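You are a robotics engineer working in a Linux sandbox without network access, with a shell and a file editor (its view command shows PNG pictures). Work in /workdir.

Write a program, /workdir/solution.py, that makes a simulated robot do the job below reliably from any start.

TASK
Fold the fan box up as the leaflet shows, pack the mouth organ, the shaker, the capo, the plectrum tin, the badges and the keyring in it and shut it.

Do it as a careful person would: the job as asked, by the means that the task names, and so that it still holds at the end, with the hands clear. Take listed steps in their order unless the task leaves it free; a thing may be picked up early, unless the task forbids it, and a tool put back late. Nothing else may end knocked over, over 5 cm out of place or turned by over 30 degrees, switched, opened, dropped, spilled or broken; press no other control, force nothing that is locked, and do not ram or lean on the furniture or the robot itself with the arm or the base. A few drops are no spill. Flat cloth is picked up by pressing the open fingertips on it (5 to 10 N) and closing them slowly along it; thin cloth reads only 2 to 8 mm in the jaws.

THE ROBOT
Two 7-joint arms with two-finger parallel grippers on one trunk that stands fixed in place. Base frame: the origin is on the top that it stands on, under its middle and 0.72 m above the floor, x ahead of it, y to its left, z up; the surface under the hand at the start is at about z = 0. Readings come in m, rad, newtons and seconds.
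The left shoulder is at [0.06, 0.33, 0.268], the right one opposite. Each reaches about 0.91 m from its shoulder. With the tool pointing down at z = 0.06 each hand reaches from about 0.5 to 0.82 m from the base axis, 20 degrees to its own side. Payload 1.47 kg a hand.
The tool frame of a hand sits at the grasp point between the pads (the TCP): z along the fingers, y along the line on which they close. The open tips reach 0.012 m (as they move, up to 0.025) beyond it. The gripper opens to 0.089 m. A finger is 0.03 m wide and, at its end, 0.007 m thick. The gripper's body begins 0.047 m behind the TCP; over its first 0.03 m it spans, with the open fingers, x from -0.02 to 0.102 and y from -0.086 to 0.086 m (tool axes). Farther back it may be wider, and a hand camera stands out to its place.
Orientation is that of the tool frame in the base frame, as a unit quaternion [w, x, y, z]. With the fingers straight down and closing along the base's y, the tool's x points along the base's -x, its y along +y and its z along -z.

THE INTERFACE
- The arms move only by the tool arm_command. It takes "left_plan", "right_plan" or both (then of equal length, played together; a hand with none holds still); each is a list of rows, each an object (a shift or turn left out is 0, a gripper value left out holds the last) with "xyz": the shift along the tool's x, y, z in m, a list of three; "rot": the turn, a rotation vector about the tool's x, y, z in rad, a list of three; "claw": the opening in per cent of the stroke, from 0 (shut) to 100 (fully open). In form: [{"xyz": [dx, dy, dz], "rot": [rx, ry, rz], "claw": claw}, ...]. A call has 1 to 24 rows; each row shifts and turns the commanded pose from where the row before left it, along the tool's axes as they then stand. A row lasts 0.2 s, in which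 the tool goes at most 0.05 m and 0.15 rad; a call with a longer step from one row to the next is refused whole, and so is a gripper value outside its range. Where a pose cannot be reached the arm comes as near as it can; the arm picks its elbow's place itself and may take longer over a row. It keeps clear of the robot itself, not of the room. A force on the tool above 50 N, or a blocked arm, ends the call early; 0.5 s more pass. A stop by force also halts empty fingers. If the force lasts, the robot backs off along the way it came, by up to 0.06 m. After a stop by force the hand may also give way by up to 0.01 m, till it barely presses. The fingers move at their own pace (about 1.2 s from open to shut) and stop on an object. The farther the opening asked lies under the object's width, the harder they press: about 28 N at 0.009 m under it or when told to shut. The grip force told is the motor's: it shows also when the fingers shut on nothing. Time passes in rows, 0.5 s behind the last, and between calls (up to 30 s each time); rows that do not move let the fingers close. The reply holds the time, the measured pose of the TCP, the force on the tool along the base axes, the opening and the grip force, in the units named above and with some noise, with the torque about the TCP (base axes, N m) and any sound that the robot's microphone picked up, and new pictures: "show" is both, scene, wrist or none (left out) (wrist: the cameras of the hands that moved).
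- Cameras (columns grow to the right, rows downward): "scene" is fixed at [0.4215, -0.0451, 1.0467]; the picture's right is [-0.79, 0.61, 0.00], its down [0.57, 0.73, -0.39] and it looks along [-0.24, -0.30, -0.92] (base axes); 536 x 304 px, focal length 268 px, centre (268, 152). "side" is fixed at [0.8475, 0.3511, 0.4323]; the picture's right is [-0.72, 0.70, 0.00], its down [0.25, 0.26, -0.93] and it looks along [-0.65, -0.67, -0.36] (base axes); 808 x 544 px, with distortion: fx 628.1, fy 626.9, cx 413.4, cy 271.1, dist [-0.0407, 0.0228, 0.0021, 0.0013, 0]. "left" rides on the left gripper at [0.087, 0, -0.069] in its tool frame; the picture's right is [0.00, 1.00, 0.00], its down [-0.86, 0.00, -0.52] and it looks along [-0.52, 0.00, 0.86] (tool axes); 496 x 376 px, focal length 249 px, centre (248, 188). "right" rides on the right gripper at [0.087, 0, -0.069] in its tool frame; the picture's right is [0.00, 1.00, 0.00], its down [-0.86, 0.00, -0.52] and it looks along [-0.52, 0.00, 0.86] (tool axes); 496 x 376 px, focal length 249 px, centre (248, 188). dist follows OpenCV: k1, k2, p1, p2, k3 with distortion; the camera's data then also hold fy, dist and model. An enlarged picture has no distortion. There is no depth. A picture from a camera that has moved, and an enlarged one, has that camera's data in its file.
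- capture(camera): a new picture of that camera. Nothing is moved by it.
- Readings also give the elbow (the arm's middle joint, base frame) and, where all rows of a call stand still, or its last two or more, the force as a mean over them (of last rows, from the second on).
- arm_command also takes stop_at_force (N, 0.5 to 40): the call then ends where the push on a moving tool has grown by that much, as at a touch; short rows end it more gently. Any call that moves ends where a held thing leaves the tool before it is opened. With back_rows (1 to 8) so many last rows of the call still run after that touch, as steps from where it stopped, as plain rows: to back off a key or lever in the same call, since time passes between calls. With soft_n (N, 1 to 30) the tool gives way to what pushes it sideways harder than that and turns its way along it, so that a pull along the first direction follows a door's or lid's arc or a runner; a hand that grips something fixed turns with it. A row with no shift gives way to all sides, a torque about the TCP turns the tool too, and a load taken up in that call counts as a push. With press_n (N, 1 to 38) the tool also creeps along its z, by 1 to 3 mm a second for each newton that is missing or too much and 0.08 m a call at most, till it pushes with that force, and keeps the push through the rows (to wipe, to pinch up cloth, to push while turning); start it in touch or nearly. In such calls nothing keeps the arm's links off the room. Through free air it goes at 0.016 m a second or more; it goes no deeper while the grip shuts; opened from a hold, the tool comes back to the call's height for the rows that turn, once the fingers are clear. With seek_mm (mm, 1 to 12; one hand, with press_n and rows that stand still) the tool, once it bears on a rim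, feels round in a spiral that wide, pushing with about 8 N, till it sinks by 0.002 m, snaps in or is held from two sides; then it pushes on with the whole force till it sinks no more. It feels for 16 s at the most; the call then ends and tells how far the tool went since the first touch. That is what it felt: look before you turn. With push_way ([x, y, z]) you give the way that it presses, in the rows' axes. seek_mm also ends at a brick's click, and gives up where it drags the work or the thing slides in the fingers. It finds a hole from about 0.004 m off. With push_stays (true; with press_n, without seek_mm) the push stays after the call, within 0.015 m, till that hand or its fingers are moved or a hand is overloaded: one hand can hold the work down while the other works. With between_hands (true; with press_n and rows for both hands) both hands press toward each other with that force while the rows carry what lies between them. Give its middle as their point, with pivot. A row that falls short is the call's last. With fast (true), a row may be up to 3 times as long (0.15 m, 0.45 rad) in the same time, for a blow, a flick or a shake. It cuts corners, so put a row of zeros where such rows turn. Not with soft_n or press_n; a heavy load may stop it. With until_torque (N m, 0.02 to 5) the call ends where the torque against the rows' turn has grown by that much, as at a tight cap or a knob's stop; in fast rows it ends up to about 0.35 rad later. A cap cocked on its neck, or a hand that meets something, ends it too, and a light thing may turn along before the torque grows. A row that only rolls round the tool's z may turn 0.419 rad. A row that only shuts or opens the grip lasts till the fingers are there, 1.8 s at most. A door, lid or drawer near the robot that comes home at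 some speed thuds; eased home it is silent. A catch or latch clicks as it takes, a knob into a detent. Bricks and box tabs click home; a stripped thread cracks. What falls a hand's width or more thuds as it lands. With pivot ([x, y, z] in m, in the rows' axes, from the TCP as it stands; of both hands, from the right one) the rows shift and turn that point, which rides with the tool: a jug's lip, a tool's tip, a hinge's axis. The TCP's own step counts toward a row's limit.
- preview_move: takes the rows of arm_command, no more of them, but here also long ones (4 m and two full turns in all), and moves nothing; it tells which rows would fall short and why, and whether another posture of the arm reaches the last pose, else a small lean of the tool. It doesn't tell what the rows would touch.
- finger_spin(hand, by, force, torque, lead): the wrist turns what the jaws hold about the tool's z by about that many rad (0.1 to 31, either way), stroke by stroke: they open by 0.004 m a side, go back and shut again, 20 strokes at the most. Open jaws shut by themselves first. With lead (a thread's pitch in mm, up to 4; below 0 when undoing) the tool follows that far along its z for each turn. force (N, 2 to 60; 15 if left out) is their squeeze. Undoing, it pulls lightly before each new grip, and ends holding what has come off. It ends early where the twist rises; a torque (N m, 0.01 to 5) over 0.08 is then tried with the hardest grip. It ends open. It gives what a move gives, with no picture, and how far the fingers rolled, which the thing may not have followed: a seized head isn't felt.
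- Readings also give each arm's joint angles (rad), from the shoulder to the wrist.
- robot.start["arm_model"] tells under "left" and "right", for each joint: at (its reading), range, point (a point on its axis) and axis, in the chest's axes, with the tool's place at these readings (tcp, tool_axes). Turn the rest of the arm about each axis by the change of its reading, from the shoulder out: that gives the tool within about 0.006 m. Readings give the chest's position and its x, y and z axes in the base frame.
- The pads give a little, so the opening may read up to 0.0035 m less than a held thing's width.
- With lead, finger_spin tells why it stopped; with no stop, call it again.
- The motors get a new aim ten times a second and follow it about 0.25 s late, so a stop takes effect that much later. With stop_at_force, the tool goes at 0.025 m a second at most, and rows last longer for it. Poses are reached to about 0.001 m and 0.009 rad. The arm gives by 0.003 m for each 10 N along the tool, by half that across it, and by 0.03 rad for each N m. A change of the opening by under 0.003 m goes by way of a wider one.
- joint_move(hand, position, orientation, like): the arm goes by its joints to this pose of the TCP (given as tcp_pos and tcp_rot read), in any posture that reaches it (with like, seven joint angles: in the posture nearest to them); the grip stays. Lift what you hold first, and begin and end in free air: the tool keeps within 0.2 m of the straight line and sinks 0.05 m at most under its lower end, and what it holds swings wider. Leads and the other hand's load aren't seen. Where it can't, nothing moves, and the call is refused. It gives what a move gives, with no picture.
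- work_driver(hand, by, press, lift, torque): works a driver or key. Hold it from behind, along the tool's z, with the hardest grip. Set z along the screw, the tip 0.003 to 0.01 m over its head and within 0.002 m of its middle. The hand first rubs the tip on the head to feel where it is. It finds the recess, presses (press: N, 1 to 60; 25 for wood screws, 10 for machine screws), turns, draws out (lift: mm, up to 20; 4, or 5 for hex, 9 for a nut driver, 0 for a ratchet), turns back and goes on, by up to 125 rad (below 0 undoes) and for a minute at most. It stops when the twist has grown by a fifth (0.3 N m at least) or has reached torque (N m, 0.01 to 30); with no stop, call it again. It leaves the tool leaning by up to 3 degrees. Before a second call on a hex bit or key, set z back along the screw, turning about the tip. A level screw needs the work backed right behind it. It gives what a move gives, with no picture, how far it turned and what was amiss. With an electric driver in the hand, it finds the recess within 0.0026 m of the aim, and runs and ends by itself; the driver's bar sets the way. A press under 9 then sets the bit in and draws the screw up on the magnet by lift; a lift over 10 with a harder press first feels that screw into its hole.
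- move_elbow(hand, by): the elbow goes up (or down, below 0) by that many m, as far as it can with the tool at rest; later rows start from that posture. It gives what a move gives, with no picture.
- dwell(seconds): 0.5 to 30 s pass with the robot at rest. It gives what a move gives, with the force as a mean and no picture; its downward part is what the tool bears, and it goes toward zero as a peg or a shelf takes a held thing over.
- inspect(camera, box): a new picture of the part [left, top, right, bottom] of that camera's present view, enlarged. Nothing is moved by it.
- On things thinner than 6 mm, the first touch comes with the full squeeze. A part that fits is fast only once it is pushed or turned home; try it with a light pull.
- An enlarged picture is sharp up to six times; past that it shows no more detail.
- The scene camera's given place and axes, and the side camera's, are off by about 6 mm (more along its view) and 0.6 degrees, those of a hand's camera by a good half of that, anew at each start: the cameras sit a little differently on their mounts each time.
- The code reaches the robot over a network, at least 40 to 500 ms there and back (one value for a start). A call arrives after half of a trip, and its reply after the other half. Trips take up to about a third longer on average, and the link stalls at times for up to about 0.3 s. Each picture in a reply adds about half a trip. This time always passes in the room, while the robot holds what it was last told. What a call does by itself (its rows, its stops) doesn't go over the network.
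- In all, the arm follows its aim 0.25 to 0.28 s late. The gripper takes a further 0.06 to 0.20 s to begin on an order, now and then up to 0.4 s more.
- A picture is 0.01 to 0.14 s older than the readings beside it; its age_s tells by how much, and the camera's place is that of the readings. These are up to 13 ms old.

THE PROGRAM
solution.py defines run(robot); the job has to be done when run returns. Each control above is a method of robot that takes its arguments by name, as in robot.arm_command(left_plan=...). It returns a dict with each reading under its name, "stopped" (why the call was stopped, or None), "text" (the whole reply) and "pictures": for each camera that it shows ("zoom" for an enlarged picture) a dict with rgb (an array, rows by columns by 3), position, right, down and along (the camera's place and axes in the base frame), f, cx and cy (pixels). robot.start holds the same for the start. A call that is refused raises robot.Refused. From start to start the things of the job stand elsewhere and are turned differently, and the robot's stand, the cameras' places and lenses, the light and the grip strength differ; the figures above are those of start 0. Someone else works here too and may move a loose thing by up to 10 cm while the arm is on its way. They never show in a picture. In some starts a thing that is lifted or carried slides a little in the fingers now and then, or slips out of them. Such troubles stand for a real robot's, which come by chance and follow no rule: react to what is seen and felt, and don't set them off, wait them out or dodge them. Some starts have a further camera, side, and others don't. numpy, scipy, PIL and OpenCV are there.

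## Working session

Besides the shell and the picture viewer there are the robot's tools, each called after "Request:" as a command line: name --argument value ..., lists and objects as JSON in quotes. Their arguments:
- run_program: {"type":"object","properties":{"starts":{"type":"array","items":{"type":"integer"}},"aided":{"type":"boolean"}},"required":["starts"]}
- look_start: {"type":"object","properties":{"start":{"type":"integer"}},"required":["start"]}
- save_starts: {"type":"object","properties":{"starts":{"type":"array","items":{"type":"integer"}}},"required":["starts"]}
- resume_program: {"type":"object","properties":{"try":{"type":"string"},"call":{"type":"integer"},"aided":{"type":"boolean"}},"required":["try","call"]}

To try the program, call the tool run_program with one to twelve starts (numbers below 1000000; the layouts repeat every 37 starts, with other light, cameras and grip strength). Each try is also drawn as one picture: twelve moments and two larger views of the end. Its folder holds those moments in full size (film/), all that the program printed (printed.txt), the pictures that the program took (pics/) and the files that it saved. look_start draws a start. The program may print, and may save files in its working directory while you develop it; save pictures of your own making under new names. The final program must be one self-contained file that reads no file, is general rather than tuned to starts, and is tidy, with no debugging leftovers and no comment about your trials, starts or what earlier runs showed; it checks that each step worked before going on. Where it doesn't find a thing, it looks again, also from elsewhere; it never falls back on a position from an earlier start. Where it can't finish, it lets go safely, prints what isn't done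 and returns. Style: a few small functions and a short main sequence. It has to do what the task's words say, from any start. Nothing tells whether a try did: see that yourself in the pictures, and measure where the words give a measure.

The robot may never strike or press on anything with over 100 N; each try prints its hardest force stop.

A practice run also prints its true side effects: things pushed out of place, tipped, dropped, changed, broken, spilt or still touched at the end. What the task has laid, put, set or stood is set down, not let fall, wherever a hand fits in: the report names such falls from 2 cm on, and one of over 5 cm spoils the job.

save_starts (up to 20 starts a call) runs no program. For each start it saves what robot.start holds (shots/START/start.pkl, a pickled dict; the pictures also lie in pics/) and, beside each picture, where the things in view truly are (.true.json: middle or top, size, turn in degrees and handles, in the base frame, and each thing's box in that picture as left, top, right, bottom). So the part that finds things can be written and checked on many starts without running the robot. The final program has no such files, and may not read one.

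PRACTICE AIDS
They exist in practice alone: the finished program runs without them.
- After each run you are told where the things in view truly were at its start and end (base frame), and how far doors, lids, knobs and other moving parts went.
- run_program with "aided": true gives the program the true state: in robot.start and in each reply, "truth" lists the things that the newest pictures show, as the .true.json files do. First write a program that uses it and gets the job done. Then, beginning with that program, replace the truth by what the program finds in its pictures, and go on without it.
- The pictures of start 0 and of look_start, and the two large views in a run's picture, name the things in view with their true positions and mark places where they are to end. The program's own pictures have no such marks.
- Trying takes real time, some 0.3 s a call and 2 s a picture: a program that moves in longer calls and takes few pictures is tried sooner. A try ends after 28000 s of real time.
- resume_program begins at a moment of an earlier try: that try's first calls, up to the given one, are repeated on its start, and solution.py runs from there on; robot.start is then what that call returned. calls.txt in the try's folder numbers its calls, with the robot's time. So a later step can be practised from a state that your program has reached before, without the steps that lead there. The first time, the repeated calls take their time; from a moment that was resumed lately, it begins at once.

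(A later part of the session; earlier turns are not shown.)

Request:
resume_program --try "runs/034_start17" --call 108 --aided true

```text
start 17: the program ran to its end; ended at 286 s after 48 calls; force stops 0; side effects: fan box back is still touched; picture: runs/037_start17/film.png
truly, at the start (base frame, m): fan box middle [0.275, 0.207, 0.002], turned 6.0 degrees; mouth organ middle [0.392, -0.1, 0.019], turned 180.0 degrees; fan box inside top [0.274, 0.208, 0.003], turned 6.0 degrees; shaker middle [0.386, -0.26, 0.018], turned -179.0 degrees; capo middle [0.389, -0.18, 0.017], turned 176.0 degrees; plectrum tin middle [0.282, -0.096, 0.016], turned 175.0 degrees; badges middle [0.276, -0.256, 0.017], turned 178.0 degrees; keyring middle [0.279, -0.176, 0.018], turned -178.0 degrees; fan box right front ear middle [0.408, 0.102, 0.002], turned to -0.0 degrees (shut 90.0, open 0.0); fan box inner wall middle [0.292, 0.033, 0.002], turned to 0.0 degrees (shut 90.0, open 0.0); fan box wall top middle [0.289, 0.061, 0.002], turned to -0.0 degrees (shut 90.0, open 0.0); fan box right side middle [0.396, 0.219, 0.002], turned to 0.0 degrees (shut 90.0, open 0.0); fan box front wall middle [0.286, 0.09, 0.002], turned to -0.0 degrees (shut 90.0, open 0.0); gift board middle [0.344, -0.179, 0.004], turned 178.0 degrees; fan box right back ear middle [0.384, 0.335, 0.002], turned to 0.0 degrees (shut 90.0, open 0.0); fan box left front ear middle [0.165, 0.078, 0.002], turned to -0.0 degrees (shut 90.0, open 0.0)
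truly, at the end (base frame, m): fan box middle [0.347, 0.163, 0.002], turned 11.0 degrees; mouth organ middle [0.392, -0.1, 0.019], turned 180.0 degrees; fan box inside top [0.347, 0.164, 0.003], turned 11.0 degrees; shaker middle [0.386, -0.26, 0.018], turned -179.0 degrees; capo middle [0.389, -0.18, 0.017], turned 176.0 degrees; plectrum tin middle [0.282, -0.096, 0.016], turned 175.0 degrees; badges middle [0.276, -0.256, 0.017], turned 178.0 degrees; keyring middle [0.279, -0.176, 0.018], turned -178.0 degrees; fan box back wall middle [0.326, 0.278, 0.001], turned to 0.2 degrees (shut 90.0, open 0.0); fan box right back ear middle [0.397, 0.267, 0.027], turned to 80.1 degrees (shut 90.0, open 0.0); fan box left back ear middle [0.255, 0.243, 0.033], turned to 75.1 degrees (shut 90.0, open 0.0); fan box lid middle [0.305, 0.388, 0.002], turned to 0.0 degrees (shut 90.0, open 0.0); fan box left front ear middle [0.291, 0.056, 0.034], turned to 78.2 degrees (shut 90.0, open 0.0); fan box right front ear middle [0.431, 0.083, 0.028], turned to 79.8 degrees (shut 90.0, open 0.0); fan box right side middle [0.442, 0.181, 0.027], turned to 89.5 degrees (shut 90.0, open 0.0); fan box left side middle [0.247, 0.144, 0.027], turned to 76.7 degrees (shut 90.0, open 0.0)
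truly, parts that move: fan box right front ear turns from 90 (shut) to 0 (open) degrees: -0 at the start, -33.7 to 117.8 on the way, 79.8 at the end; fan box inner wall turns from 90 (shut) to 0 (open) degrees: 0 at the start, -1.6 to 14.5 on the way, -1.5 at the end; fan box wall top turns from 90 (shut) to 0 (open) degrees: -0 at the start, -0 to 19.6 on the way, 6.7 at the end; fan box right side turns from 90 (shut) to 0 (open) degrees: 0 at the start, 0 to 92 on the way, 89.5 at the end; fan box front wall turns from 90 (shut) to 0 (open) degrees: -0 at the start, -1.1 to 13.4 on the way, -0.8 at the end; fan box right back ear turns from 90 (shut) to 0 (open) degrees: 0 at the start, -33.9 to 118.9 on the way, 80.1 at the end; fan box left front ear turns from 90 (shut) to 0 (open) degrees: -0 at the start, -16.3 to 116.7 on the way, 78.2 at the end; fan box left side turns from 90 (shut) to 0 (open) degrees: 76.3 at the start, 68.6 to 90.9 on the way, 76.7 at the end
   a [0.347, 0.162, 0.002] 11.0 0 lbe=75 lfe=78 ls=77 rbe=80 rfe=80 rs=90
  plan right 0 23 room 0.040
    press [-0.5 -2.7 -6.2]
    press [-5.1 -1.2  6. ]
    press [-0.1  1.2 -4.8]
    press [-2.3 -1.9  3.2]
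   holder moved [-1.4 -0.3 -2.6] [-2.6   1.61 20.94]
   desk r t243 e [-0.1  1.   2.1] F [-0.1  0.2  5. ] o 0.0864
   push r t246 e [ 2.1 -6.1 -0.1] F [  2.2 -11.5   5.6] o 0.0886
   extra 0.0 mm
   pre r t248 e [-0.4 -3.2 -1.8] F [-0.2 -7.3  2.6] o 0.0872
   bent r t256 e [-0.1 -0.  -0.4] F [ 0.1 -0.1 -0.1] o 0.0849
   bent [0.347, 0.163, 0.002] 11.0 0 lbe=75 lfe=78 ls=77 rbe=80 rfe=80 rs=90
   rest [0.347, 0.163, 0.002] 11.0 0 fw=-1 iw=-2 lbe=75 rbe=80 rfe=80 wt=7
   roll r t264 e [-1.1  0.1 -1.3] F [-0.2  0.   0.3] o 0.0001
   roll [0.347, 0.163, 0.002] 11.0 0 fw=-1 lbe=75 lfe=78 rbe=80 rfe=80 wt=7
   roll r t267 e [-1.  -0.3 -0.5] F [ 0.1 -0.  -0. ] o 0.0001
   roll [0.347, 0.163, 0.002] 11.0 0 fw=-1 lbe=75 lfe=78 rbe=80 rfe=80 wt=7
   roll r t269 e [-1.2 -0.4  0.1] F [ 0.1  0.1 -0.2] o 0.0001
   roll [0.347, 0.163, 0.002] 11.0 0 fw=-1 lbe=75 lfe=78 rbe=80 rfe=80 wt=7
   roll r t271 e [-0.  -0.  -0.5] F [ 0.1 -0.2 -0.1] o 0.0001
   roll [0.347, 0.163, 0.002] 11.0 0 fw=-1 lbe=75 lfe=78 rbe=80 rfe=80 wt=7
   roll r t273 e [-0.6 -0.  -0.9] F [ 0.   0.3 -0.2] o 0.0001
   roll [0.347, 0.163, 0.002] 11.0 0 fw=-1 lbe=75 lfe=78 rbe=80 rfe=80 wt=7
   roll r t275 e [-1.  -0.3 -0.7] F [-0.2 -0.3 -0.2] o 0.0001
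   roll [0.347, 0.163, 0.002] 11.0 0 fw=-1 lbe=75 lfe=78 rbe=80 rfe=80 wt=7
   roll r t276 e [-0.4 -0.1 -0.4] F [ 0.2 -0.1  0.1] o 0.0001
   roll [0.347, 0.163, 0.002] 11.0 0 fw=-1 lbe=75 lfe=78 rbe=80 rfe=80 wt=7
   roll r t278 e [-1.5 -0.4 -0.7] F [-0.2 -0.1  0.1] o 0.0001
   roll [0.347, 0.163, 0.002] 11.0 0 fw=-1 lbe=75 lfe=78 rbe=80 rfe=80 wt=7
   roll r t280 e [-0.7 -0.5 -0.5] F [-0.   0.  -0.2] o 0.0001
   roll [0.347, 0.163, 0.002] 11.0 0 fw=-1 iw=-2 lbe=75 lfe=78 rbe=80 rfe=80 wt=7
   roll r t282 e [-1.1 -0.4 -0.2] F [-0. -0.  0.] o 0.0001
   roll [0.347, 0.163, 0.002] 11.0 0 fw=-1 iw=-2 lbe=75 lfe=78 rbe=80 rfe=80 wt=7
   free [0.347, 0.163, 0.002] 11.0 0 lbe=75 lfe=78 ls=77 rbe=80 rfe=80 rs=90
```

```bash
cd /workdir && ls && ls dev && wc -l dev/*.py && cat dev/core.py
```

```text
dev
last.sh
mk.sh
montage.py
pics
runs
shots
solution.py
start0
tab.py
tab2.py
aid.py
core.py
e1.py
e10.py
e11.py
e12.py
e13.py
e14.py
e15.py
e16.py
e17.py
e2.py
e3.py
e4.py
e5.py
e6.py
e7.py
e8.py
e9.py
fold.py
lib0.py
t_guard.py
t_map.py
t_out.py
t_out2.py
t_reach.py
t_rect.py
   45 dev/aid.py
  353 dev/core.py
   22 dev/e1.py
   32 dev/e10.py
   49 dev/e11.py
   21 dev/e12.py
    6 dev/e13.py
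   14 dev/e14.py
   21 dev/e15.py
    7 dev/e16.py
   10 dev/e17.py
   26 dev/e2.py
   29 dev/e3.py
   27 dev/e4.py
   25 dev/e5.py
   20 dev/e6.py
   23 dev/e7.py
   12 dev/e8.py
   12 dev/e9.py
  215 dev/fold.py
  215 dev/lib0.py
   13 dev/t_guard.py
   30 dev/t_map.py
   10 dev/t_out.py
   13 dev/t_out2.py
   23 dev/t_reach.py
   18 dev/t_rect.py
 1291 total
import re
import numpy as np
import cv2
from scipy.spatial.transform import Rotation
from scipy.optimize import least_squares
from collections import namedtuple

HANDS = ('left', 'right')
X, Y, Z = np.eye(3)
OPEN = 0.0888
Pose = namedtuple('Pose', 'p R o')


class Trouble(Exception):
    """A step that could not be done."""


# ---------------------------------------------------------------- geometry

def unit(v):
    return np.asarray(v, float) / np.linalg.norm(v)


def turn(axis, degrees):
    return Rotation.from_rotvec(unit(axis) * np.radians(degrees)).as_matrix()


def rotvec(R):
    return Rotation.from_matrix(R).as_rotvec()


def sin(degrees):
    return np.sin(np.radians(degrees))


def cos(degrees):
    return np.cos(np.radians(degrees))


def down(camera_side, lean_to=X, lean=0):
    """Fingers down, the hand camera on the given side, the hand leaning toward lean_to."""
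    R = np.column_stack([unit(camera_side), np.cross(-Z, unit(camera_side)), -Z])
    return turn(np.cross(Z, lean_to), lean) @ R


def tip(o):
    """How far the fingertips reach beyond the TCP at opening o."""
    return np.sqrt(0.055 ** 2 - (o / 2 - 0.009) ** 2) - 0.02974


def tips_at(point, R, o=0.0, pad=None):
    """The pose with the lowest fingertip corner at the point's height. The middle between the
    tips lies over the point or, with pad, the gripping edge of the finger on that side."""
    side = 0 if pad is None else np.sign(R[:, 1] @ pad)
    p = point - R @ [0, side * o / 2, tip(o)]
    p[2] = point[2] - (R[2, 2] * tip(o) - abs(R[2, 0]) * 0.014 - abs(R[2, 1]) * (o / 2 + 0.006))
    return Pose(p, R, o)


def moved(pose, by):
    return pose._replace(p=pose.p + by)


def lifted(pose, z=0.15):
    """The pose drawn back along the fingers to a height at which the hand travels."""
    return pose._replace(p=pose.p + pose.R[:, 2] * max(0, z - pose.p[2]) / pose.R[2, 2])


class Frame:
    """A place and a turn on the desk."""

    def __init__(self, x, y, yaw):
        self.c, self.yaw, self.R = np.array([x, y, 0.0]), yaw, turn(Z, yaw)

    def point(self, p):
        return np.asarray(p) @ self.R.T + self.c

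    def local(self, p):
        return (np.asarray(p) - self.c) @ self.R

    def pose(self, pose):
        return Pose(self.point(pose.p), self.R @ pose.R, pose.o)

    def __repr__(self):
        return '(%.4f, %.4f, %.1f deg)' % (self.c[0], self.c[1], self.yaw)


# ---------------------------------------------------------------- arm model

class ArmModel:
    """Kinematics of one arm and balls that enclose it, for many postures at once."""

    def __init__(self, start, hand):
        model, chest = start['arm_model'][hand], np.array(start['chest position'])
        self.q0, (self.low, self.high) = np.array(model['at']), np.array(model['range']).T
        self.points, self.axes = np.array(model['point']) + chest, np.array([unit(a) for a in model['axis']])
        self.tcp, self.R0 = np.array(model['tcp']) + chest, np.array(model['tool_axes']).T
        self.cross = np.array([np.cross(a, np.eye(3)).T for a in self.axes])
        self.foot = self.points[0] * [1, 1, 0]

    def forward(self, q):
        R, t = np.tile(np.eye(3), (len(q), 1, 1)), np.zeros((len(q), 3))
        points, axes = [], []
        for point, axis, K, a in zip(self.points, self.axes, self.cross, (q - self.q0).T[:, :, None, None]):
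            points.append(R @ point + t)
            axes.append(R @ axis)
            R = R @ (np.eye(3) + np.sin(a) * K + (1 - np.cos(a)) * (K @ K))
            t = points[-1] - R @ point
        return R @ self.tcp + t, R @ self.R0, np.stack(points, 1), np.stack(axes, 1)

    def natural(self, p, R):
        """Elbow-up postures near the given poses, from which to solve."""
        wrist = p - 0.2 * R[:, :, 2] - self.foot
        q = np.tile([0, 0.2, 0, 2.0, 0, 0.9, 0], (len(p), 1))
        q[:, 0] = np.sign(self.axes[0, 2]) * np.arctan2(wrist[:, 1], wrist[:, 0])
        _, now, _, axes = self.forward(q)
        d = now.transpose(0, 2, 1) @ R
        q[:, 6] = np.arctan2(d[:, 1, 0] - d[:, 0, 1], d[:, 0, 0] + d[:, 1, 1]) * np.sign(axes[0, 6] @ now[0, :, 2])
        return np.clip(q, self.low, self.high)

    def solve(self, p, R, q, rounds):
        """Postures for the poses, and how much room each has to its limits (below 0: not reached)."""
        for _ in range(rounds):
            x, now, points, axes = self.forward(q)
            error = np.hstack([p - x, 0.3 * rotvec(R @ now.transpose(0, 2, 1))])
            size = np.linalg.norm(error, axis=1, keepdims=True)
            J = np.concatenate([np.cross(axes, x[:, None] - points), 0.3 * axes], 2)
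            JJ = J.transpose(0, 2, 1) @ J
            step = J @ np.linalg.solve(JJ + 1e-4 * np.eye(6), (error * np.minimum(1, 0.15 / (size + 1e-9)))[..., None])
            q = np.clip(q + step[..., 0], self.low, self.high)
        to_limit = np.minimum(q - self.low, self.high - q).min(1)
        room = np.minimum(0.2 * (to_limit - 0.04), np.sqrt(np.linalg.eigvalsh(JJ)[:, 0].clip(0)) - 0.025)
        return q, np.where(size[:, 0] < 0.001, room, -0.02 - size[:, 0])

    def balls(self, q, o):
        """Centres and radii; the first HAND_BALLS belong to the hand."""
        x, R, points, _ = self.forward(q)
        local = np.tile(HAND[:, :3], (len(q), 1, 1))
        local[:, :4, 1] += np.outer(o, [0.5, -0.5, 0.37, -0.37])
        shoulder, elbow, wrist = points[:, 1], points[:, 3], points[:, 5]
        arm = [wrist + (elbow - wrist) * t for t in (0, 0.25, 0.5, 0.75, 1)]
        arm += [elbow + (shoulder - elbow) * t for t in (0.33, 0.67)]
        centres = np.concatenate([x[:, None] + local @ R.transpose(0, 2, 1), np.stack(arm, 1)], 1)
        return centres, np.r_[HAND[:, 3], 0.07, 0.065, 0.06, 0.07, 0.085, 0.08, 0.08]

    def column(self, shoulder):
        return np.array([[*self.foot[:2], z, r] for z, r in ((0.02, 0.065), (0.08, 0.06), (0.14, 0.06), (0.2, 0.07), (0.27, shoulder))])


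HAND = np.array([[0, 0.005, 0, 0.018], [0, -0.005, 0, 0.018], [0, 0.03, -0.05, 0.025], [0, -0.03, -0.05, 0.025],
                 [0, 0.022, -0.08, 0.035], [0, -0.022, -0.08, 0.035], [0.087, 0, -0.069, 0.026], [-0.045, 0, -0.1, 0.026],
                 [0, 0, -0.125, 0.048], [0, 0, -0.17, 0.047], [0, 0, -0.215, 0.048], [0, 0, -0.26, 0.052]])
MAST = np.array([[0, 0, 0.03, 0.06], [0, 0, 0.08, 0.055], [0.05, 0, 0.11, 0.035]]
                + [[0.03 - 0.2 * (z - 0.12), 0, z, 0.028] for z in np.arange(0.15, 0.8, 0.04)])


def gap(centres, radii, others, other_radii):
    """The least distance between two sets of balls, over their last axis."""
    d = np.linalg.norm(centres[..., :, None, :] - others[..., None, :, :], axis=-1)
    return (d - radii[:, None] - other_radii).min((-1, -2))


Plan = namedtuple('Plan', 'hand index q room')


class Planner:
    """Chooses among ways of doing a move the one that leaves the arms most room."""
    ENOUGH = 0.035

    def __init__(self, start):
        self.arms = {hand: ArmModel(start, hand) for hand in HANDS}
        self.things = np.zeros((0, 4))

    def rate(self, hand, paths):
        """For equally long lists of poses: first postures, room, and the balls along each."""
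        arm, other = self.arms[hand], self.arms[other_hand(hand)]
        fixed, own = np.vstack([MAST, other.column(0.12), self.things]), arm.column(0.095)
        q, first, room, swept = None, None, np.inf, []
        for poses in zip(*paths):
            p, R, o = (np.array(v) for v in zip(*poses))
            q, free = arm.solve(p, R, arm.natural(p, R), 14) if q is None else arm.solve(p, R, q, 6)
            first = q if first is None else first
            centres, radii = arm.balls(q, o)
            n = len(HAND) + 1
            room = np.minimum(np.minimum(room, free), np.minimum(gap(centres, radii, fixed[:, :3], fixed[:, 3]),
                                                                 gap(centres[:, :n], radii[:n], own[:, :3], own[:, 3])))
            swept.append(centres)
        return first, room, swept, radii

    def alone(self, paths, costs=0.0, hands=HANDS):
        best = []
        for hand in hands:
            q, room, _, _ = self.rate(hand, paths)
            score = np.minimum(room, self.ENOUGH) + 0.02 * room - costs
            best.append((score.max(), Plan(hand, score.argmax(), q[score.argmax()], room[score.argmax()])))
        return max(best, key=lambda b: b[0])[1]

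    def together(self, work, hold, costs=0.0):
        """The best working path for one hand with a holding path for the other; costs[work, hold]."""
        best, costs = [], costs + np.zeros((len(work), len(hold)))
        for hand in HANDS:
            qw, room_w, balls_w, radii_w = self.rate(hand, work)
            qh, room_h, balls_h, radii_h = self.rate(other_hand(hand), hold)
            balls_w, radii_w = np.concatenate(balls_w, 1), np.tile(radii_w, len(balls_w))
            room = np.minimum.outer(room_w, room_h)
            for i in np.flatnonzero(room_w > -0.02):
                j = (room_h > -0.02) & np.isfinite(costs[i])
                room[i, j] = np.minimum(room[i, j], gap(balls_h[-1][j], radii_h, balls_w[i], radii_w))
            score = np.minimum(room, self.ENOUGH) + 0.02 * room - costs
            i, j = np.unravel_index(score.argmax(), score.shape)
            best.append((score[i, j], Plan(hand, i, qw[i], room[i, j]), Plan(other_hand(hand), j, qh[j], room[i, j])))
        return max(best, key=lambda b: b[0])[1:]


def other_hand(hand):
    return HANDS[hand == 'left']


# ---------------------------------------------------------------- moving

class Arms:
    """Moves the hands through poses in the base frame and keeps the newest readings."""

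    def __init__(self, robot):
        self.robot, self.reading, self.planner = robot, robot.start, Planner(robot.start)
        self.aim = {hand: self.pose(hand) for hand in HANDS}
        self.parked = set()

    def call(self, control, **arguments):
        reply = getattr(self.robot, control)(**arguments)
        if 'left_tcp_pos' in reply:
            self.reading = reply
        return reply

    def pose(self, hand):
        w, x, y, z = self.reading[hand + '_tcp_rot']
        return Pose(np.array(self.reading[hand + '_tcp_pos']), Rotation.from_quat([x, y, z, w]).as_matrix(),
                    self.reading[hand + '_opening'])

    def force(self, hand):
        return np.array(self.reading.get(hand + '_mean force', self.reading[hand + '_wrist_force']))

    def rows(self, hand, poses, step, rest):
        rows, ends, now = [], [], self.aim[hand]
        for pose in poses:
            w = rotvec(now.R.T @ pose.R)
            n = max(1, int(np.ceil(max(np.linalg.norm(pose.p - now.p) / step, np.linalg.norm(w) / 0.13) - 1e-6)))
            part, shift = Rotation.from_rotvec(w / n).as_matrix(), (pose.p - now.p) / n
            for _ in range(n):
                rows.append({'xyz': (now.R.T @ shift).tolist(), 'rot': (w / n).tolist()})
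                if pose.o is not None and pose.o != now.o:
                    rows[-1]['claw'] = float(np.clip(100 * pose.o / OPEN, 0, 100))
                now = Pose(now.p + shift, now.R @ part, now.o if pose.o is None else pose.o)
                ends.append(now)
        return rows + [{'xyz': [0, 0, 0]}] * rest, ends + [now] * rest

    def move(self, hand, poses, step=0.03, rest=0, carrying=False, **options):
        """Goes through the poses; returns why it stopped early, if it did."""
        self.parked.discard(hand)
        rows, ends = self.rows(hand, [poses] if isinstance(poses, Pose) else poses, step, rest)
        while rows:
            reply = self.call('arm_command', **{hand + '_plan': rows[:24]}, **options)
            self.aim[hand], why = ends[:24][-1], reply['stopped']
            if not why and np.linalg.norm(self.pose(hand).p - self.aim[hand].p) < 0.022:
                rows, ends = rows[24:], ends[24:]
                continue
            self.aim[hand] = self.pose(hand)._replace(o=None)
            log('  stop', hand, why or [l for l in reply['text'].split('\n') if 'short' in l])
            if carrying or 'left the tool' not in (why or ''):
                return why or 'fell short'
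            row = re.search(r'row (\d+)', why)
            rows, ends = self.rows(hand, ends[int(row.group(1)) - 1 if row else len(ends[:24]) - 1:], step, 0)

    def go(self, hand, poses, **options):
        """A move that has to reach its end."""
        why = self.move(hand, poses, **options)
        if why:
            raise Trouble('the %s hand was stopped (%s)' % (hand, why))

    def shift(self, hand, by, **options):
        self.go(hand, self.aim[hand]._replace(p=self.aim[hand].p + by), **options)

    def grip(self, hand, o):
        self.call('arm_command', **{hand + '_plan': [{'claw': float(np.clip(100 * o / OPEN, 0, 100))}]})
        self.aim[hand] = self.aim[hand]._replace(o=o)
        return self.reading[hand + '_opening']

    def rise(self, hand, z=0.15):
        if self.aim[hand].p[2] < z - 0.012:
            self.go(hand, lifted(self.aim[hand], z), step=0.04)

    def swing(self, hand, pose, like):
        """By the joints, through free air."""
        x, y, z, w = Rotation.from_matrix(pose.R).as_quat().tolist()
        reply = self.call('joint_move', hand=hand, position=pose.p.tolist(), orientation=[w, x, y, z], like=like.tolist())
        self.parked.discard(hand)
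        self.aim[hand] = pose._replace(o=self.aim[hand].o)
        if reply['stopped']:
            self.aim[hand] = self.pose(hand)._replace(o=None)
            raise Trouble('the %s hand was stopped (%s)' % (hand, reply['stopped']))

    def over(self, plan, pose):
        """Brings the hand above the pose, in the planned posture and with the pose's opening."""
        self.rise(plan.hand)
        if self.in_way(plan.hand, plan.q):
            self.park(plan.hand)
            log('  via park', self.in_way(plan.hand, plan.q))
        self.swing(plan.hand, lifted(pose), plan.q)
        if pose.o is not None and pose.o != self.aim[plan.hand].o:
            self.grip(plan.hand, pose.o)

    def park(self, hand):
        if hand not in self.parked:
            side = 1 if hand == 'left' else -1
            arm, p = self.planner.arms[hand], np.array([[0.36, side * 0.48, 0.32]])
            R = down(turn(Z, side * 27) @ X)[None]
            like, _ = arm.solve(p, R, arm.natural(p, R), 14)
            like[0, 6] = self.joints(hand)[6]
            self.rise(hand)
            self.swing(hand, Pose(p[0], arm.forward(like)[1][0], None), like[0])
            self.parked.add(hand)

    def settle(self, hand, pose, **options):
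        """Goes to a pose in free air and takes up the small error with which it is reached."""
        self.go(hand, pose, rest=3, **options)
        self.aim[hand] = self.pose(hand)._replace(o=self.aim[hand].o)

    def press(self, hand, pose, push):
        """Sets the fingertips down at the pose and leaves them pushing with the force push."""
        self.settle(hand, lifted(pose, pose.p[2] + 0.008))
        idle, give = self.force(hand), np.array([0.0004, 0.0004, 0.00045])
        self.go(hand, [pose, pose._replace(p=pose.p + give * push * 0.9 - self.to_shoulder(hand) * push[2] * 0.00013)], step=0.0025, rest=2)
        for _ in range(6):
            missing = push + self.force(hand) - idle
            log('    press', missing.round(1))
            if np.linalg.norm(missing) < 3 - 0.1 * push[2]:
                return
            self.shift(hand, np.clip(give * missing, -0.007, 0.007), step=0.0025, rest=2)
        raise Trouble('the %s hand finds no hold on the card' % hand)

    def in_way(self, hand, q):
        """Whether the other arm stands where this one passes on its way to the posture q."""
        other = other_hand(hand)
        way = np.linspace(self.joints(hand), q, 12)
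        centres, radii = self.planner.arms[hand].balls(way, np.full(len(way), self.pose(hand).o))
        others, other_radii = self.planner.arms[other].balls(self.joints(other)[None], [self.pose(other).o])
        return gap(centres, radii, others, other_radii).min() < 0.004

    def to_shoulder(self, hand):
        return unit((self.planner.arms[hand].foot - self.aim[hand].p) * [1, 1, 0])

    def joints(self, hand):
        return np.array(self.reading[hand + '_joint angles'])
```

```bash
cd /workdir && cat dev/fold.py && cat dev/aid.py && cat dev/e13.py dev/e17.py
```

```text
# ---------------------------------------------------------------- folding

CARD = 0.003
Job = namedtuple('Job', 'ways holds costs')
RIM = np.array([[sx * 0.1, y, 0.045] for sx in (1, -1) for y in np.arange(-0.14, 0.141, 0.02)]
               + [[sx * x, sy * 0.088, 0.047] for sx in (1, -1) for sy in (1, -1) for x in (0.045, 0.065, 0.085)])


def clears_walls(pose):
    """Whether knuckles, body and camera of the hand stay off the upright sides and ears."""
    return gap(pose.p + HAND[2:8, :3] @ pose.R.T, HAND[2:8, 3], RIM, 0.005) > 0


def holds(points, away):
    """Poses of shut fingertips on the card at the points, leaning roughly away from the work."""
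    leans = [(away, 12), (away, 30)] + [(turn(Z, a) @ away, 30) for a in (-90, -45, 45, 90)]
    poses = [tips_at(np.r_[point[:2], CARD], down(turn(Z, a) @ X, *lean))
             for point in points for a in (0, 90, 180, 270) for lean in leans]
    return [pose for pose in poses if clears_walls(pose)]


def tilt(pose):
    return 1 + pose.R[2, 2]


def outline(way):
    """The few poses by which a way, a list of strokes, is judged."""
    return [lifted(way[0][0])] + [pose for stroke in way for pose in stroke[::max(1, (len(stroke) - 1) // 2)]]


def plan_job(arms, box, job):
    costs = job.costs + 0.03 * np.add.outer([tilt(way[0][0]) for way in job.ways], [tilt(pose) for pose in job.holds])
    return arms.planner.together([[box.pose(pose) for pose in outline(way)] for way in job.ways],
                                 [[box.pose(lifted(pose)), box.pose(pose)] for pose in job.holds], costs)


def hold_and_reach(arms, box, job, push=-14 * Z):
    """One hand holds the card down; the other comes over the start of its way, which is returned."""
    work, hold = plan_job(arms, box, job)
    log('  plan', work.hand, work.index, hold.index, 'room %.3f' % work.room)
    if work.room < 0:
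        raise Trouble('out of reach')
    for hand in HANDS:
        arms.rise(hand)
    if arms.in_way(hold.hand, hold.q):
        arms.park(work.hand)
    pose = box.pose(job.holds[hold.index])
    arms.over(hold, pose)
    arms.press(hold.hand, pose, box.R @ push)
    now = arms.pose(hold.hand)
    log('   holder moved', (1000 * (now.p + now.R[:, 2] * tip(0) - pose.p - pose.R[:, 2] * tip(0))).round(1), arms.force(hold.hand))
    way = [[box.pose(pose) for pose in stroke] for stroke in job.ways[work.index]]
    arms.over(work, way[0][0])
    return work.hand, way


def scoop_job(hinge, out, along, inside, width, bend, sweep, o=0.05, lean=6):
    """A pad meets the edge of a flat panel and lifts it by friction. Then it follows bend, and the shut
    fingertips follow sweep; both are pairs of distance out from the crease and height."""
    def way(start, slant, camera):
        R, shut = (turn(out, slant) @ down(camera, out, a) for a in (6, lean))
        lift = [((width - 0.008) * cos(a), (width - 0.008) * sin(a)) for a in range(0, 33, 8)]
        return [[tips_at(start + out * d + Z * z, R, o, out) for d, z in stroke]
                for stroke in ([(width + 0.009, 0.006), (width + 0.009, 0)], lift, bend)] + [[tips_at(start + out * d + Z * z, shut) for d, z in sweep]]
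    side = np.cross(Z, out)
    starts = [np.r_[hinge, 0] + side * s for s in along]
    ways = [way(start, slant, camera * side) for start in starts for camera in (1, -1) for slant in (0, -25, 25)]
    poses = [holds([start - out * d for d in inside], -out) for start in starts]
    in_line = np.equal.outer(np.arange(len(ways)) // 6, [k for k, some in enumerate(poses) for _ in some])
    return Job(ways, sum(poses, []), np.where(in_line, 0, np.inf))


def round_crease(r, first, last, out=0.009, z=0.001):
    return [(r * cos(a) + out, r * sin(a) + z) for a in np.linspace(first, last, 9)]


def push_edge(arms, hand, start, pose, inward, newtons):
    """Sets the pad on the desk and pushes it against the card's edge; returns how far past the pose it had to go."""
    idle, extra, sink = arms.force(hand), 0.0, 0.0025
    arms.go(hand, moved(start, -sink * Z), step=0.002, rest=2)
    state(arms, hand, 'desk')
    if arms.pose(hand).p[2] < start.p[2] - 0.0015:
        sink = 0.0005
        arms.go(hand, moved(start, -sink * Z))
    sink += 0.0002 * newtons * max(0, inward @ arms.to_shoulder(hand))
    for _ in range(4):
        arms.go(hand, moved(pose, inward * extra - sink * Z), step=0.004, rest=2)
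        state(arms, hand, 'push')
        missing = newtons + (arms.force(hand) - idle) @ inward
        if missing < 2:
            break
        extra += min(missing / 1500, 0.005)
    return extra if missing < newtons / 2 else None


def scoop(arms, box, job, out, newtons=17):
    """A first short lift leaves the edge off the desk, so that the pad then takes it from lower down.
    Ends with shut fingers at the start of the sweep, which is returned."""
    hand, ((hover, desk), lift, bend, sweep) = hold_and_reach(arms, box, job, newtons * (0.4 * out - 2.0 * Z))
    inward = box.R @ -out
    for _ in range(5):
        arms.settle(hand, hover)
        idle = arms.force(hand)
        extra = push_edge(arms, hand, desk, lift[0], inward, newtons)
        if extra is None:
            arms.shift(hand, 0.01 * Z)
            continue
        log('   extra %.1f mm' % (1000 * extra))
        arms.go(hand, [moved(pose, inward * extra) for pose in lift[1:]], step=0.008, rest=2)
        state(arms, hand, 'pre', box)
        lifting = (idle - arms.force(hand)) @ inward > newtons / 3
        arms.go(hand, [moved(lift[-1], -0.03 * inward), moved(hover, 0.02 * Z - 0.005 * inward), hover])
        if lifting:
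            break
    else:
        raise Trouble('the pad slips off the edge of the card')
    arms.go(hand, [desk, moved(bend[0], inward * extra / 2)], step=0.005)
    arms.go(hand, [moved(pose, inward * extra / 2) for pose in bend[1:]], step=0.015, rest=2)
    state(arms, hand, 'bent', box); peek(arms, 'bent', bend[-1].p, 0.16)
    above = lifted(sweep[0], max(bend[-1].p[2], sweep[0].p[2]) + 0.035)
    arms.go(hand, [bend[-2], bend[-3], lifted(bend[-3], above.p[2]), above._replace(o=None)])
    arms.grip(hand, 0)
    arms.go(hand, sweep[0])
    return hand, sweep


def let_spring(arms, hand, arc):
    """Follows the panel back past where it comes to rest, and lifts the hand."""
    arms.go(hand, arc[:4:-2])
    arms.rise(hand)


def against(point, push, R, off=0.0):
    """Shut fingertips at the back of an upright panel through the point, to be pushed that way."""
    thick = abs(push @ R[:, 0]) * 0.015 + abs(push @ R[:, 1]) * 0.01 + max(0, -push @ R[:, 2]) * (0.052 - point[2])
    return tips_at(point - push * (thick + CARD / 2 + off), R)


def ear_job(sx, sy):
    """Shut fingertips sweep an upright ear round its crease, and then right the side, which gives under that."""
    def at(R, angle, off=0.0):
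        along, across = sy * Y * cos(angle) - sx * X * sin(angle), -sx * X * cos(angle) - sy * Y * sin(angle)
        return against(np.array([sx * 0.0965, sy * 0.088, 0.015]) + along * 0.04, across, R, off)
    turns = [down(turn(Z, a) @ X, *lean) for a in (0, 90, 180, 270)
             for lean in [(X, 0)] + [(turn(Z, b) @ X, 20) for b in (0, 90, 180, 270)]]
    ways = [[[at(R, 0, 0.045)] + [at(R, angle) for angle in np.linspace(0, 165, 16)],
             [against(np.array([sx * 0.0965, sy * 0.065, 0.033]), -sx * X, R, off) for off in (0.037, -0.001)]]
            for R in turns if R[2, 0] > -0.1]
    points = [(-sx * x, -sy * y) for x in (-0.03, 0.03) for y in (0.03, 0.115)]
    return Job(ways, holds(points, unit([-0.5 * sx, -sy, 0])), 0)


def fold_ear(arms, box, job):
    hand, (sweep, right) = hold_and_reach(arms, box, job)
    arms.go(hand, sweep + sweep[:6:-2])
    arms.go(hand, [lifted(sweep[7], 0.11), lifted(right[0], 0.11), right[0], right[1], right[1]], rest=2)
    state(arms, hand, 'nudge', box)
    arms.go(hand, [right[0], lifted(right[0])])


def side_job(sx):
    return scoop_job((sx * 0.0965, 0), sx * X, (-0.055, 0, 0.055), (0.115, 0.14), 0.051,
                     round_crease(0.043, 0, 96, 0, 0), [(0.062, 0.025)] + round_crease(0.04, 70, 165))


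def fold_side(arms, box, sx):
    hand, sweep = scoop(arms, box, side_job(sx), sx * X)
    arms.go(hand, sweep[1:], rest=2)
    for _ in range(4):
        state(arms, hand, 'over', box)
        missing = 22 - arms.force(hand)[2]
        if missing > 1.5:
            arms.shift(hand, -Z * min(missing / 1300, 0.006), step=0.003, rest=2)
    arms.go(hand, sweep[::-2])
    arms.rise(hand)


def slide(arms, box, goal, walls):
    """Pinches one of the upright walls and slides the box to the goal."""
    turned = (goal.yaw - box.yaw + 180) % 360 - 180
    frames = [Frame(*(box.c + (goal.c - box.c) * t)[:2], box.yaw + turned * t) for t in np.linspace(0, 1, 13)]
    grips = [Pose(np.r_[point, 0.043], turn(out, slant) @ down(camera * np.cross(Z, out)), 0.05)
             for point, out in walls for camera in (1, -1) for slant in (0, -20, 20)]
    paths = [[frame.pose(grip) for frame in frames] for grip in grips]
    plan = arms.planner.alone([outline([path]) for path in paths], 0.03 * np.array([tilt(grip) for grip in grips]))
    log('  slide', plan.hand, plan.index, 'room %.3f' % plan.room)
    hand, path = plan.hand, paths[plan.index]
    arms.park(other_hand(hand))
    arms.over(plan, path[0])
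    arms.go(hand, path[0])
    arms.grip(hand, 0)
    state(arms, hand, 'pinched', box)
    arms.go(hand, [pose._replace(o=0) for pose in path[1:]])
    state(arms, hand, 'slid', goal)
    arms.grip(hand, 0.05)
    arms.rise(hand)


def on_strip(wall, top, inner, s, off):
    """The point s along the inner wall and off outside it, at these angles of the three front creases."""
    angles = np.cumsum([wall, top, inner, -90])
    return np.array([0.051, 0.0065, s, off]) @ np.column_stack([cos(angles), sin(angles)]) + (0, CARD / 2)


def front_job():
    """The top creases are bent while the wall is low: past upright, it would lever the ears into the box."""
    curl = [on_strip(*angles, 0.048, 0) - (0.004, 0.006) for angles in ((15, 12, 10), (24, 28, 12), (28, 45, 12), (32, 58, 12))]
    rise = [on_strip(wall, 60, 12, 0.042, -0.002) for wall in (45, 58, 70, 82)]
    half = 0.0105 * np.array([cos(12), sin(12)])
    over = [on_strip(*state, -0.001) + half for state in ((50, 32, 4, 0.044), (62, 45, 9, 0.044), (72, 62, 12, 0.043), (79, 80, 13, 0.043), (82, 90, 20, 0.043))]
    down_ = [on_strip(*state, -0.002) - half for state in ((85, 92, 35, 0.024), (87, 92, 55, 0.027), (89, 91, 75, 0.032), (90, 90, 90, 0.034))]
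    return scoop_job((0, -0.0915), -Y, (0,), (0.15, 0.2), 0.1055, [(0.1, 0)] + curl + rise,
                     [(0.085, 0.07)] + over + down_ + [down_[-1] + (0.005, 0)], 0.085, -12)
from PIL import Image
np.set_printoptions(suppress=True, precision=4, linewidth=200)
_LOG = []
def log(*a):
    s = ' '.join(str(x) for x in a); print(s)
TRUTH = {}
def note(reply):
    for t in reply.get('truth', []) or []: TRUTH[t['name']] = t
    return reply
def true_box():
    t = TRUTH['fan box']; return Frame(t['centre'][0], t['centre'][1], t['yaw'])
def true_frame(arms):
    """truth frame with the yaw refined from the pivots"""
    TRUTH.clear(); note(arms.call('capture', camera='scene'))
    f = true_box(); loc = {'right side': (0.0965, 0), 'left side': (-0.0965, 0), 'front wall': (0, -0.0915), 'back wall': (0, 0.0915)}
    return f
def angles():
    return {k[8:]: t['now'] for k, t in TRUTH.items() if k.startswith('fan box ') and abs(t.get('now', 0)) > 0.4}
def peek(arms, tag, p=None, half=0.22, cam='side'):
    TRUTH.clear(); c = SIDE.get(cam)
    if p is None or c is None:
        r = note(arms.call('capture', camera=cam)); pic = r['pictures'][cam]
    else:
        d = np.array(p) - c['position']; z = d @ c['along']
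        u, v = c['cx'] + c['f'] * (d @ c['right']) / z, c['cy'] + c['f'] * (d @ c['down']) / z
        r = c['f'] * half / z; H, W = c['rgb'].shape[:2]
        r = note(arms.call('inspect', camera=cam, box=[int(max(0, u - r)), int(max(0, v - r * H / W)), int(min(W, u + r)), int(min(H, v + r * H / W))])); pic = r['pictures']['zoom']
    Image.fromarray(pic['rgb']).save('%04d_%s.png' % (arms.reading['time'], tag))
    t = TRUTH.get('fan box', {})
    log('  ', tag, t.get('centre'), t.get('yaw'), t.get('tilt'), ' '.join('%s=%.0f' % (''.join(w[0] for w in k.split()), v) for k, v in sorted(angles().items())))
SIDE = {}
def begin(robot):
    if 'arm_model' not in robot.start:
        if 'left_tcp_pos' not in robot.start: robot.start.update(robot.dwell(seconds=0.5))
        robot.start['arm_model'] = MODEL; robot.start.setdefault('pictures', {})
    arms = Arms(robot); note(robot.start)
    for cam in ('side', 'scene'):
        try: SIDE[cam] = robot.start['pictures'].get(cam) or note(arms.call('capture', camera=cam))['pictures'][cam]
        except robot.Refused: pass
    return arms
def state(arms, hand, tag, f=None):
    e = (arms.pose(hand).p - arms.aim[hand].p) * 1000; F = arms.force(hand)
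    if f is not None: e, F = e @ f.R, F @ f.R
    log('  ', tag, hand[0], 't%.0f' % arms.reading['time'], 'e', e.round(1), 'F', F.round(1), 'o', arms.reading[hand + '_opening'])
MODEL = {'left': {'at': [0.4468, 0.19722, 0.30578, 1.58162, -0.06021, 1.372, -2.38272], 'range': [[-3.05433, 3.05433], [-2.02458, 2.05949], [-3.05433, 3.05433], [-0.05236, 3.15905], [-3.05433, 3.05433], [-1.65806, 3.10669], [-3.05433, 3.05433]], 'point': [[0.06, 0.33, 0.0], [0.06, 0.33, 0.0], [0.1118, 0.3052, 0.2874], [0.1492, 0.2697, 0.2775], [0.4072, 0.0316, 0.2858], [0.4072, 0.0316, 0.2858], [0.4623, -0.0207, 0.1888]], 'axis': [[0.0, 0.0, -1.0], [0.432, 0.9019, 0.0], [-0.1767, 0.0846, -0.9806], [0.6782, 0.7325, -0.059], [-0.7114, 0.6745, 0.1974], [0.688, 0.7257, 0.0], [0.0, 0.0, 1.0]], 'slides': [False, False, False, False, False, False, False], 'tcp': [0.4623, -0.0207, 0.039], 'tool_axes': [[-1.0, 0.0, 0.0], [0.0, 1.0, 0.0], [0.0, 0.0, -1.0]]}, 'right': {'at': [-1.56137, -0.25499, 0.0103, 2.19091, 0.00279, 1.20567, 1.58912], 'range': [[-3.05433, 3.05433], [-2.02458, 2.05949], [-3.05433, 3.05433], [-0.05236, 3.15905], [-3.05433, 3.05433], [-1.65806, 3.10669], [-3.05433, 3.05433]], 'point': [[0.06, -0.33, 0.0], [0.06, -0.33, 0.0], [0.0593, -0.2561, 0.2836], [0.0603, -0.3069, 0.2968], [0.0669, -0.6544, 0.2469], [0.0669, -0.6544, 0.2469], [0.0683, -0.7304, 0.1498]], 'axis': [[0.0, 0.0, 1.0], [1.0, 0.0093, 0.0], [-0.0024, 0.2521, 0.9677], [0.9998, 0.0193, -0.0026], [0.0171, -0.9339, -0.3572], [0.9998, 0.0184, 0.0], [0.0, 0.0001, -1.0]], 'slides': [False, False, False, False, False, False, False], 'tcp': [0.0683, -0.7304, 0.0], 'tool_axes': [[-1.0, -0.0001, 0.0], [0.0, 1.0, 0.0001], [0.0, 0.0001, -1.0]]}}
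def resync(arms):
    for h in HANDS:
        arms.aim[h] = arms.aim[h]._replace(o=None)
        if arms.aim[h].p[2] < 0.1:
            arms.move(h, lifted(arms.aim[h])); arms.aim[h] = arms.pose(h)._replace(o=None)
    peek(arms, 'a', cam='scene'); return true_box()
def sounds(arms):
    return [l for l in arms.reading['text'].split('\n') if 'click' in l or 'sound' in l or 'heard' in l]
def run(robot):
    arms = begin(robot); box = resync(arms); F = box.point([0, -0.09, 0.04])
    hand, sweep = scoop(arms, box, front_job(), -Y, 9)
    peek(arms, 'rest', F, 0.16)
    for s in sweep[1:]:
        arms.go(hand, s, step=0.012, rest=2); state(arms, hand, 'roll', box); sounds(arms) and log(sounds(arms)); peek(arms, 'roll', F, 0.16)
        if np.linalg.norm(arms.force(hand)) > 22: break
    arms.shift(hand, box.R @ [0, 0.012, 0.01]); arms.rise(hand); peek(arms, 'free', F, 0.16)
```

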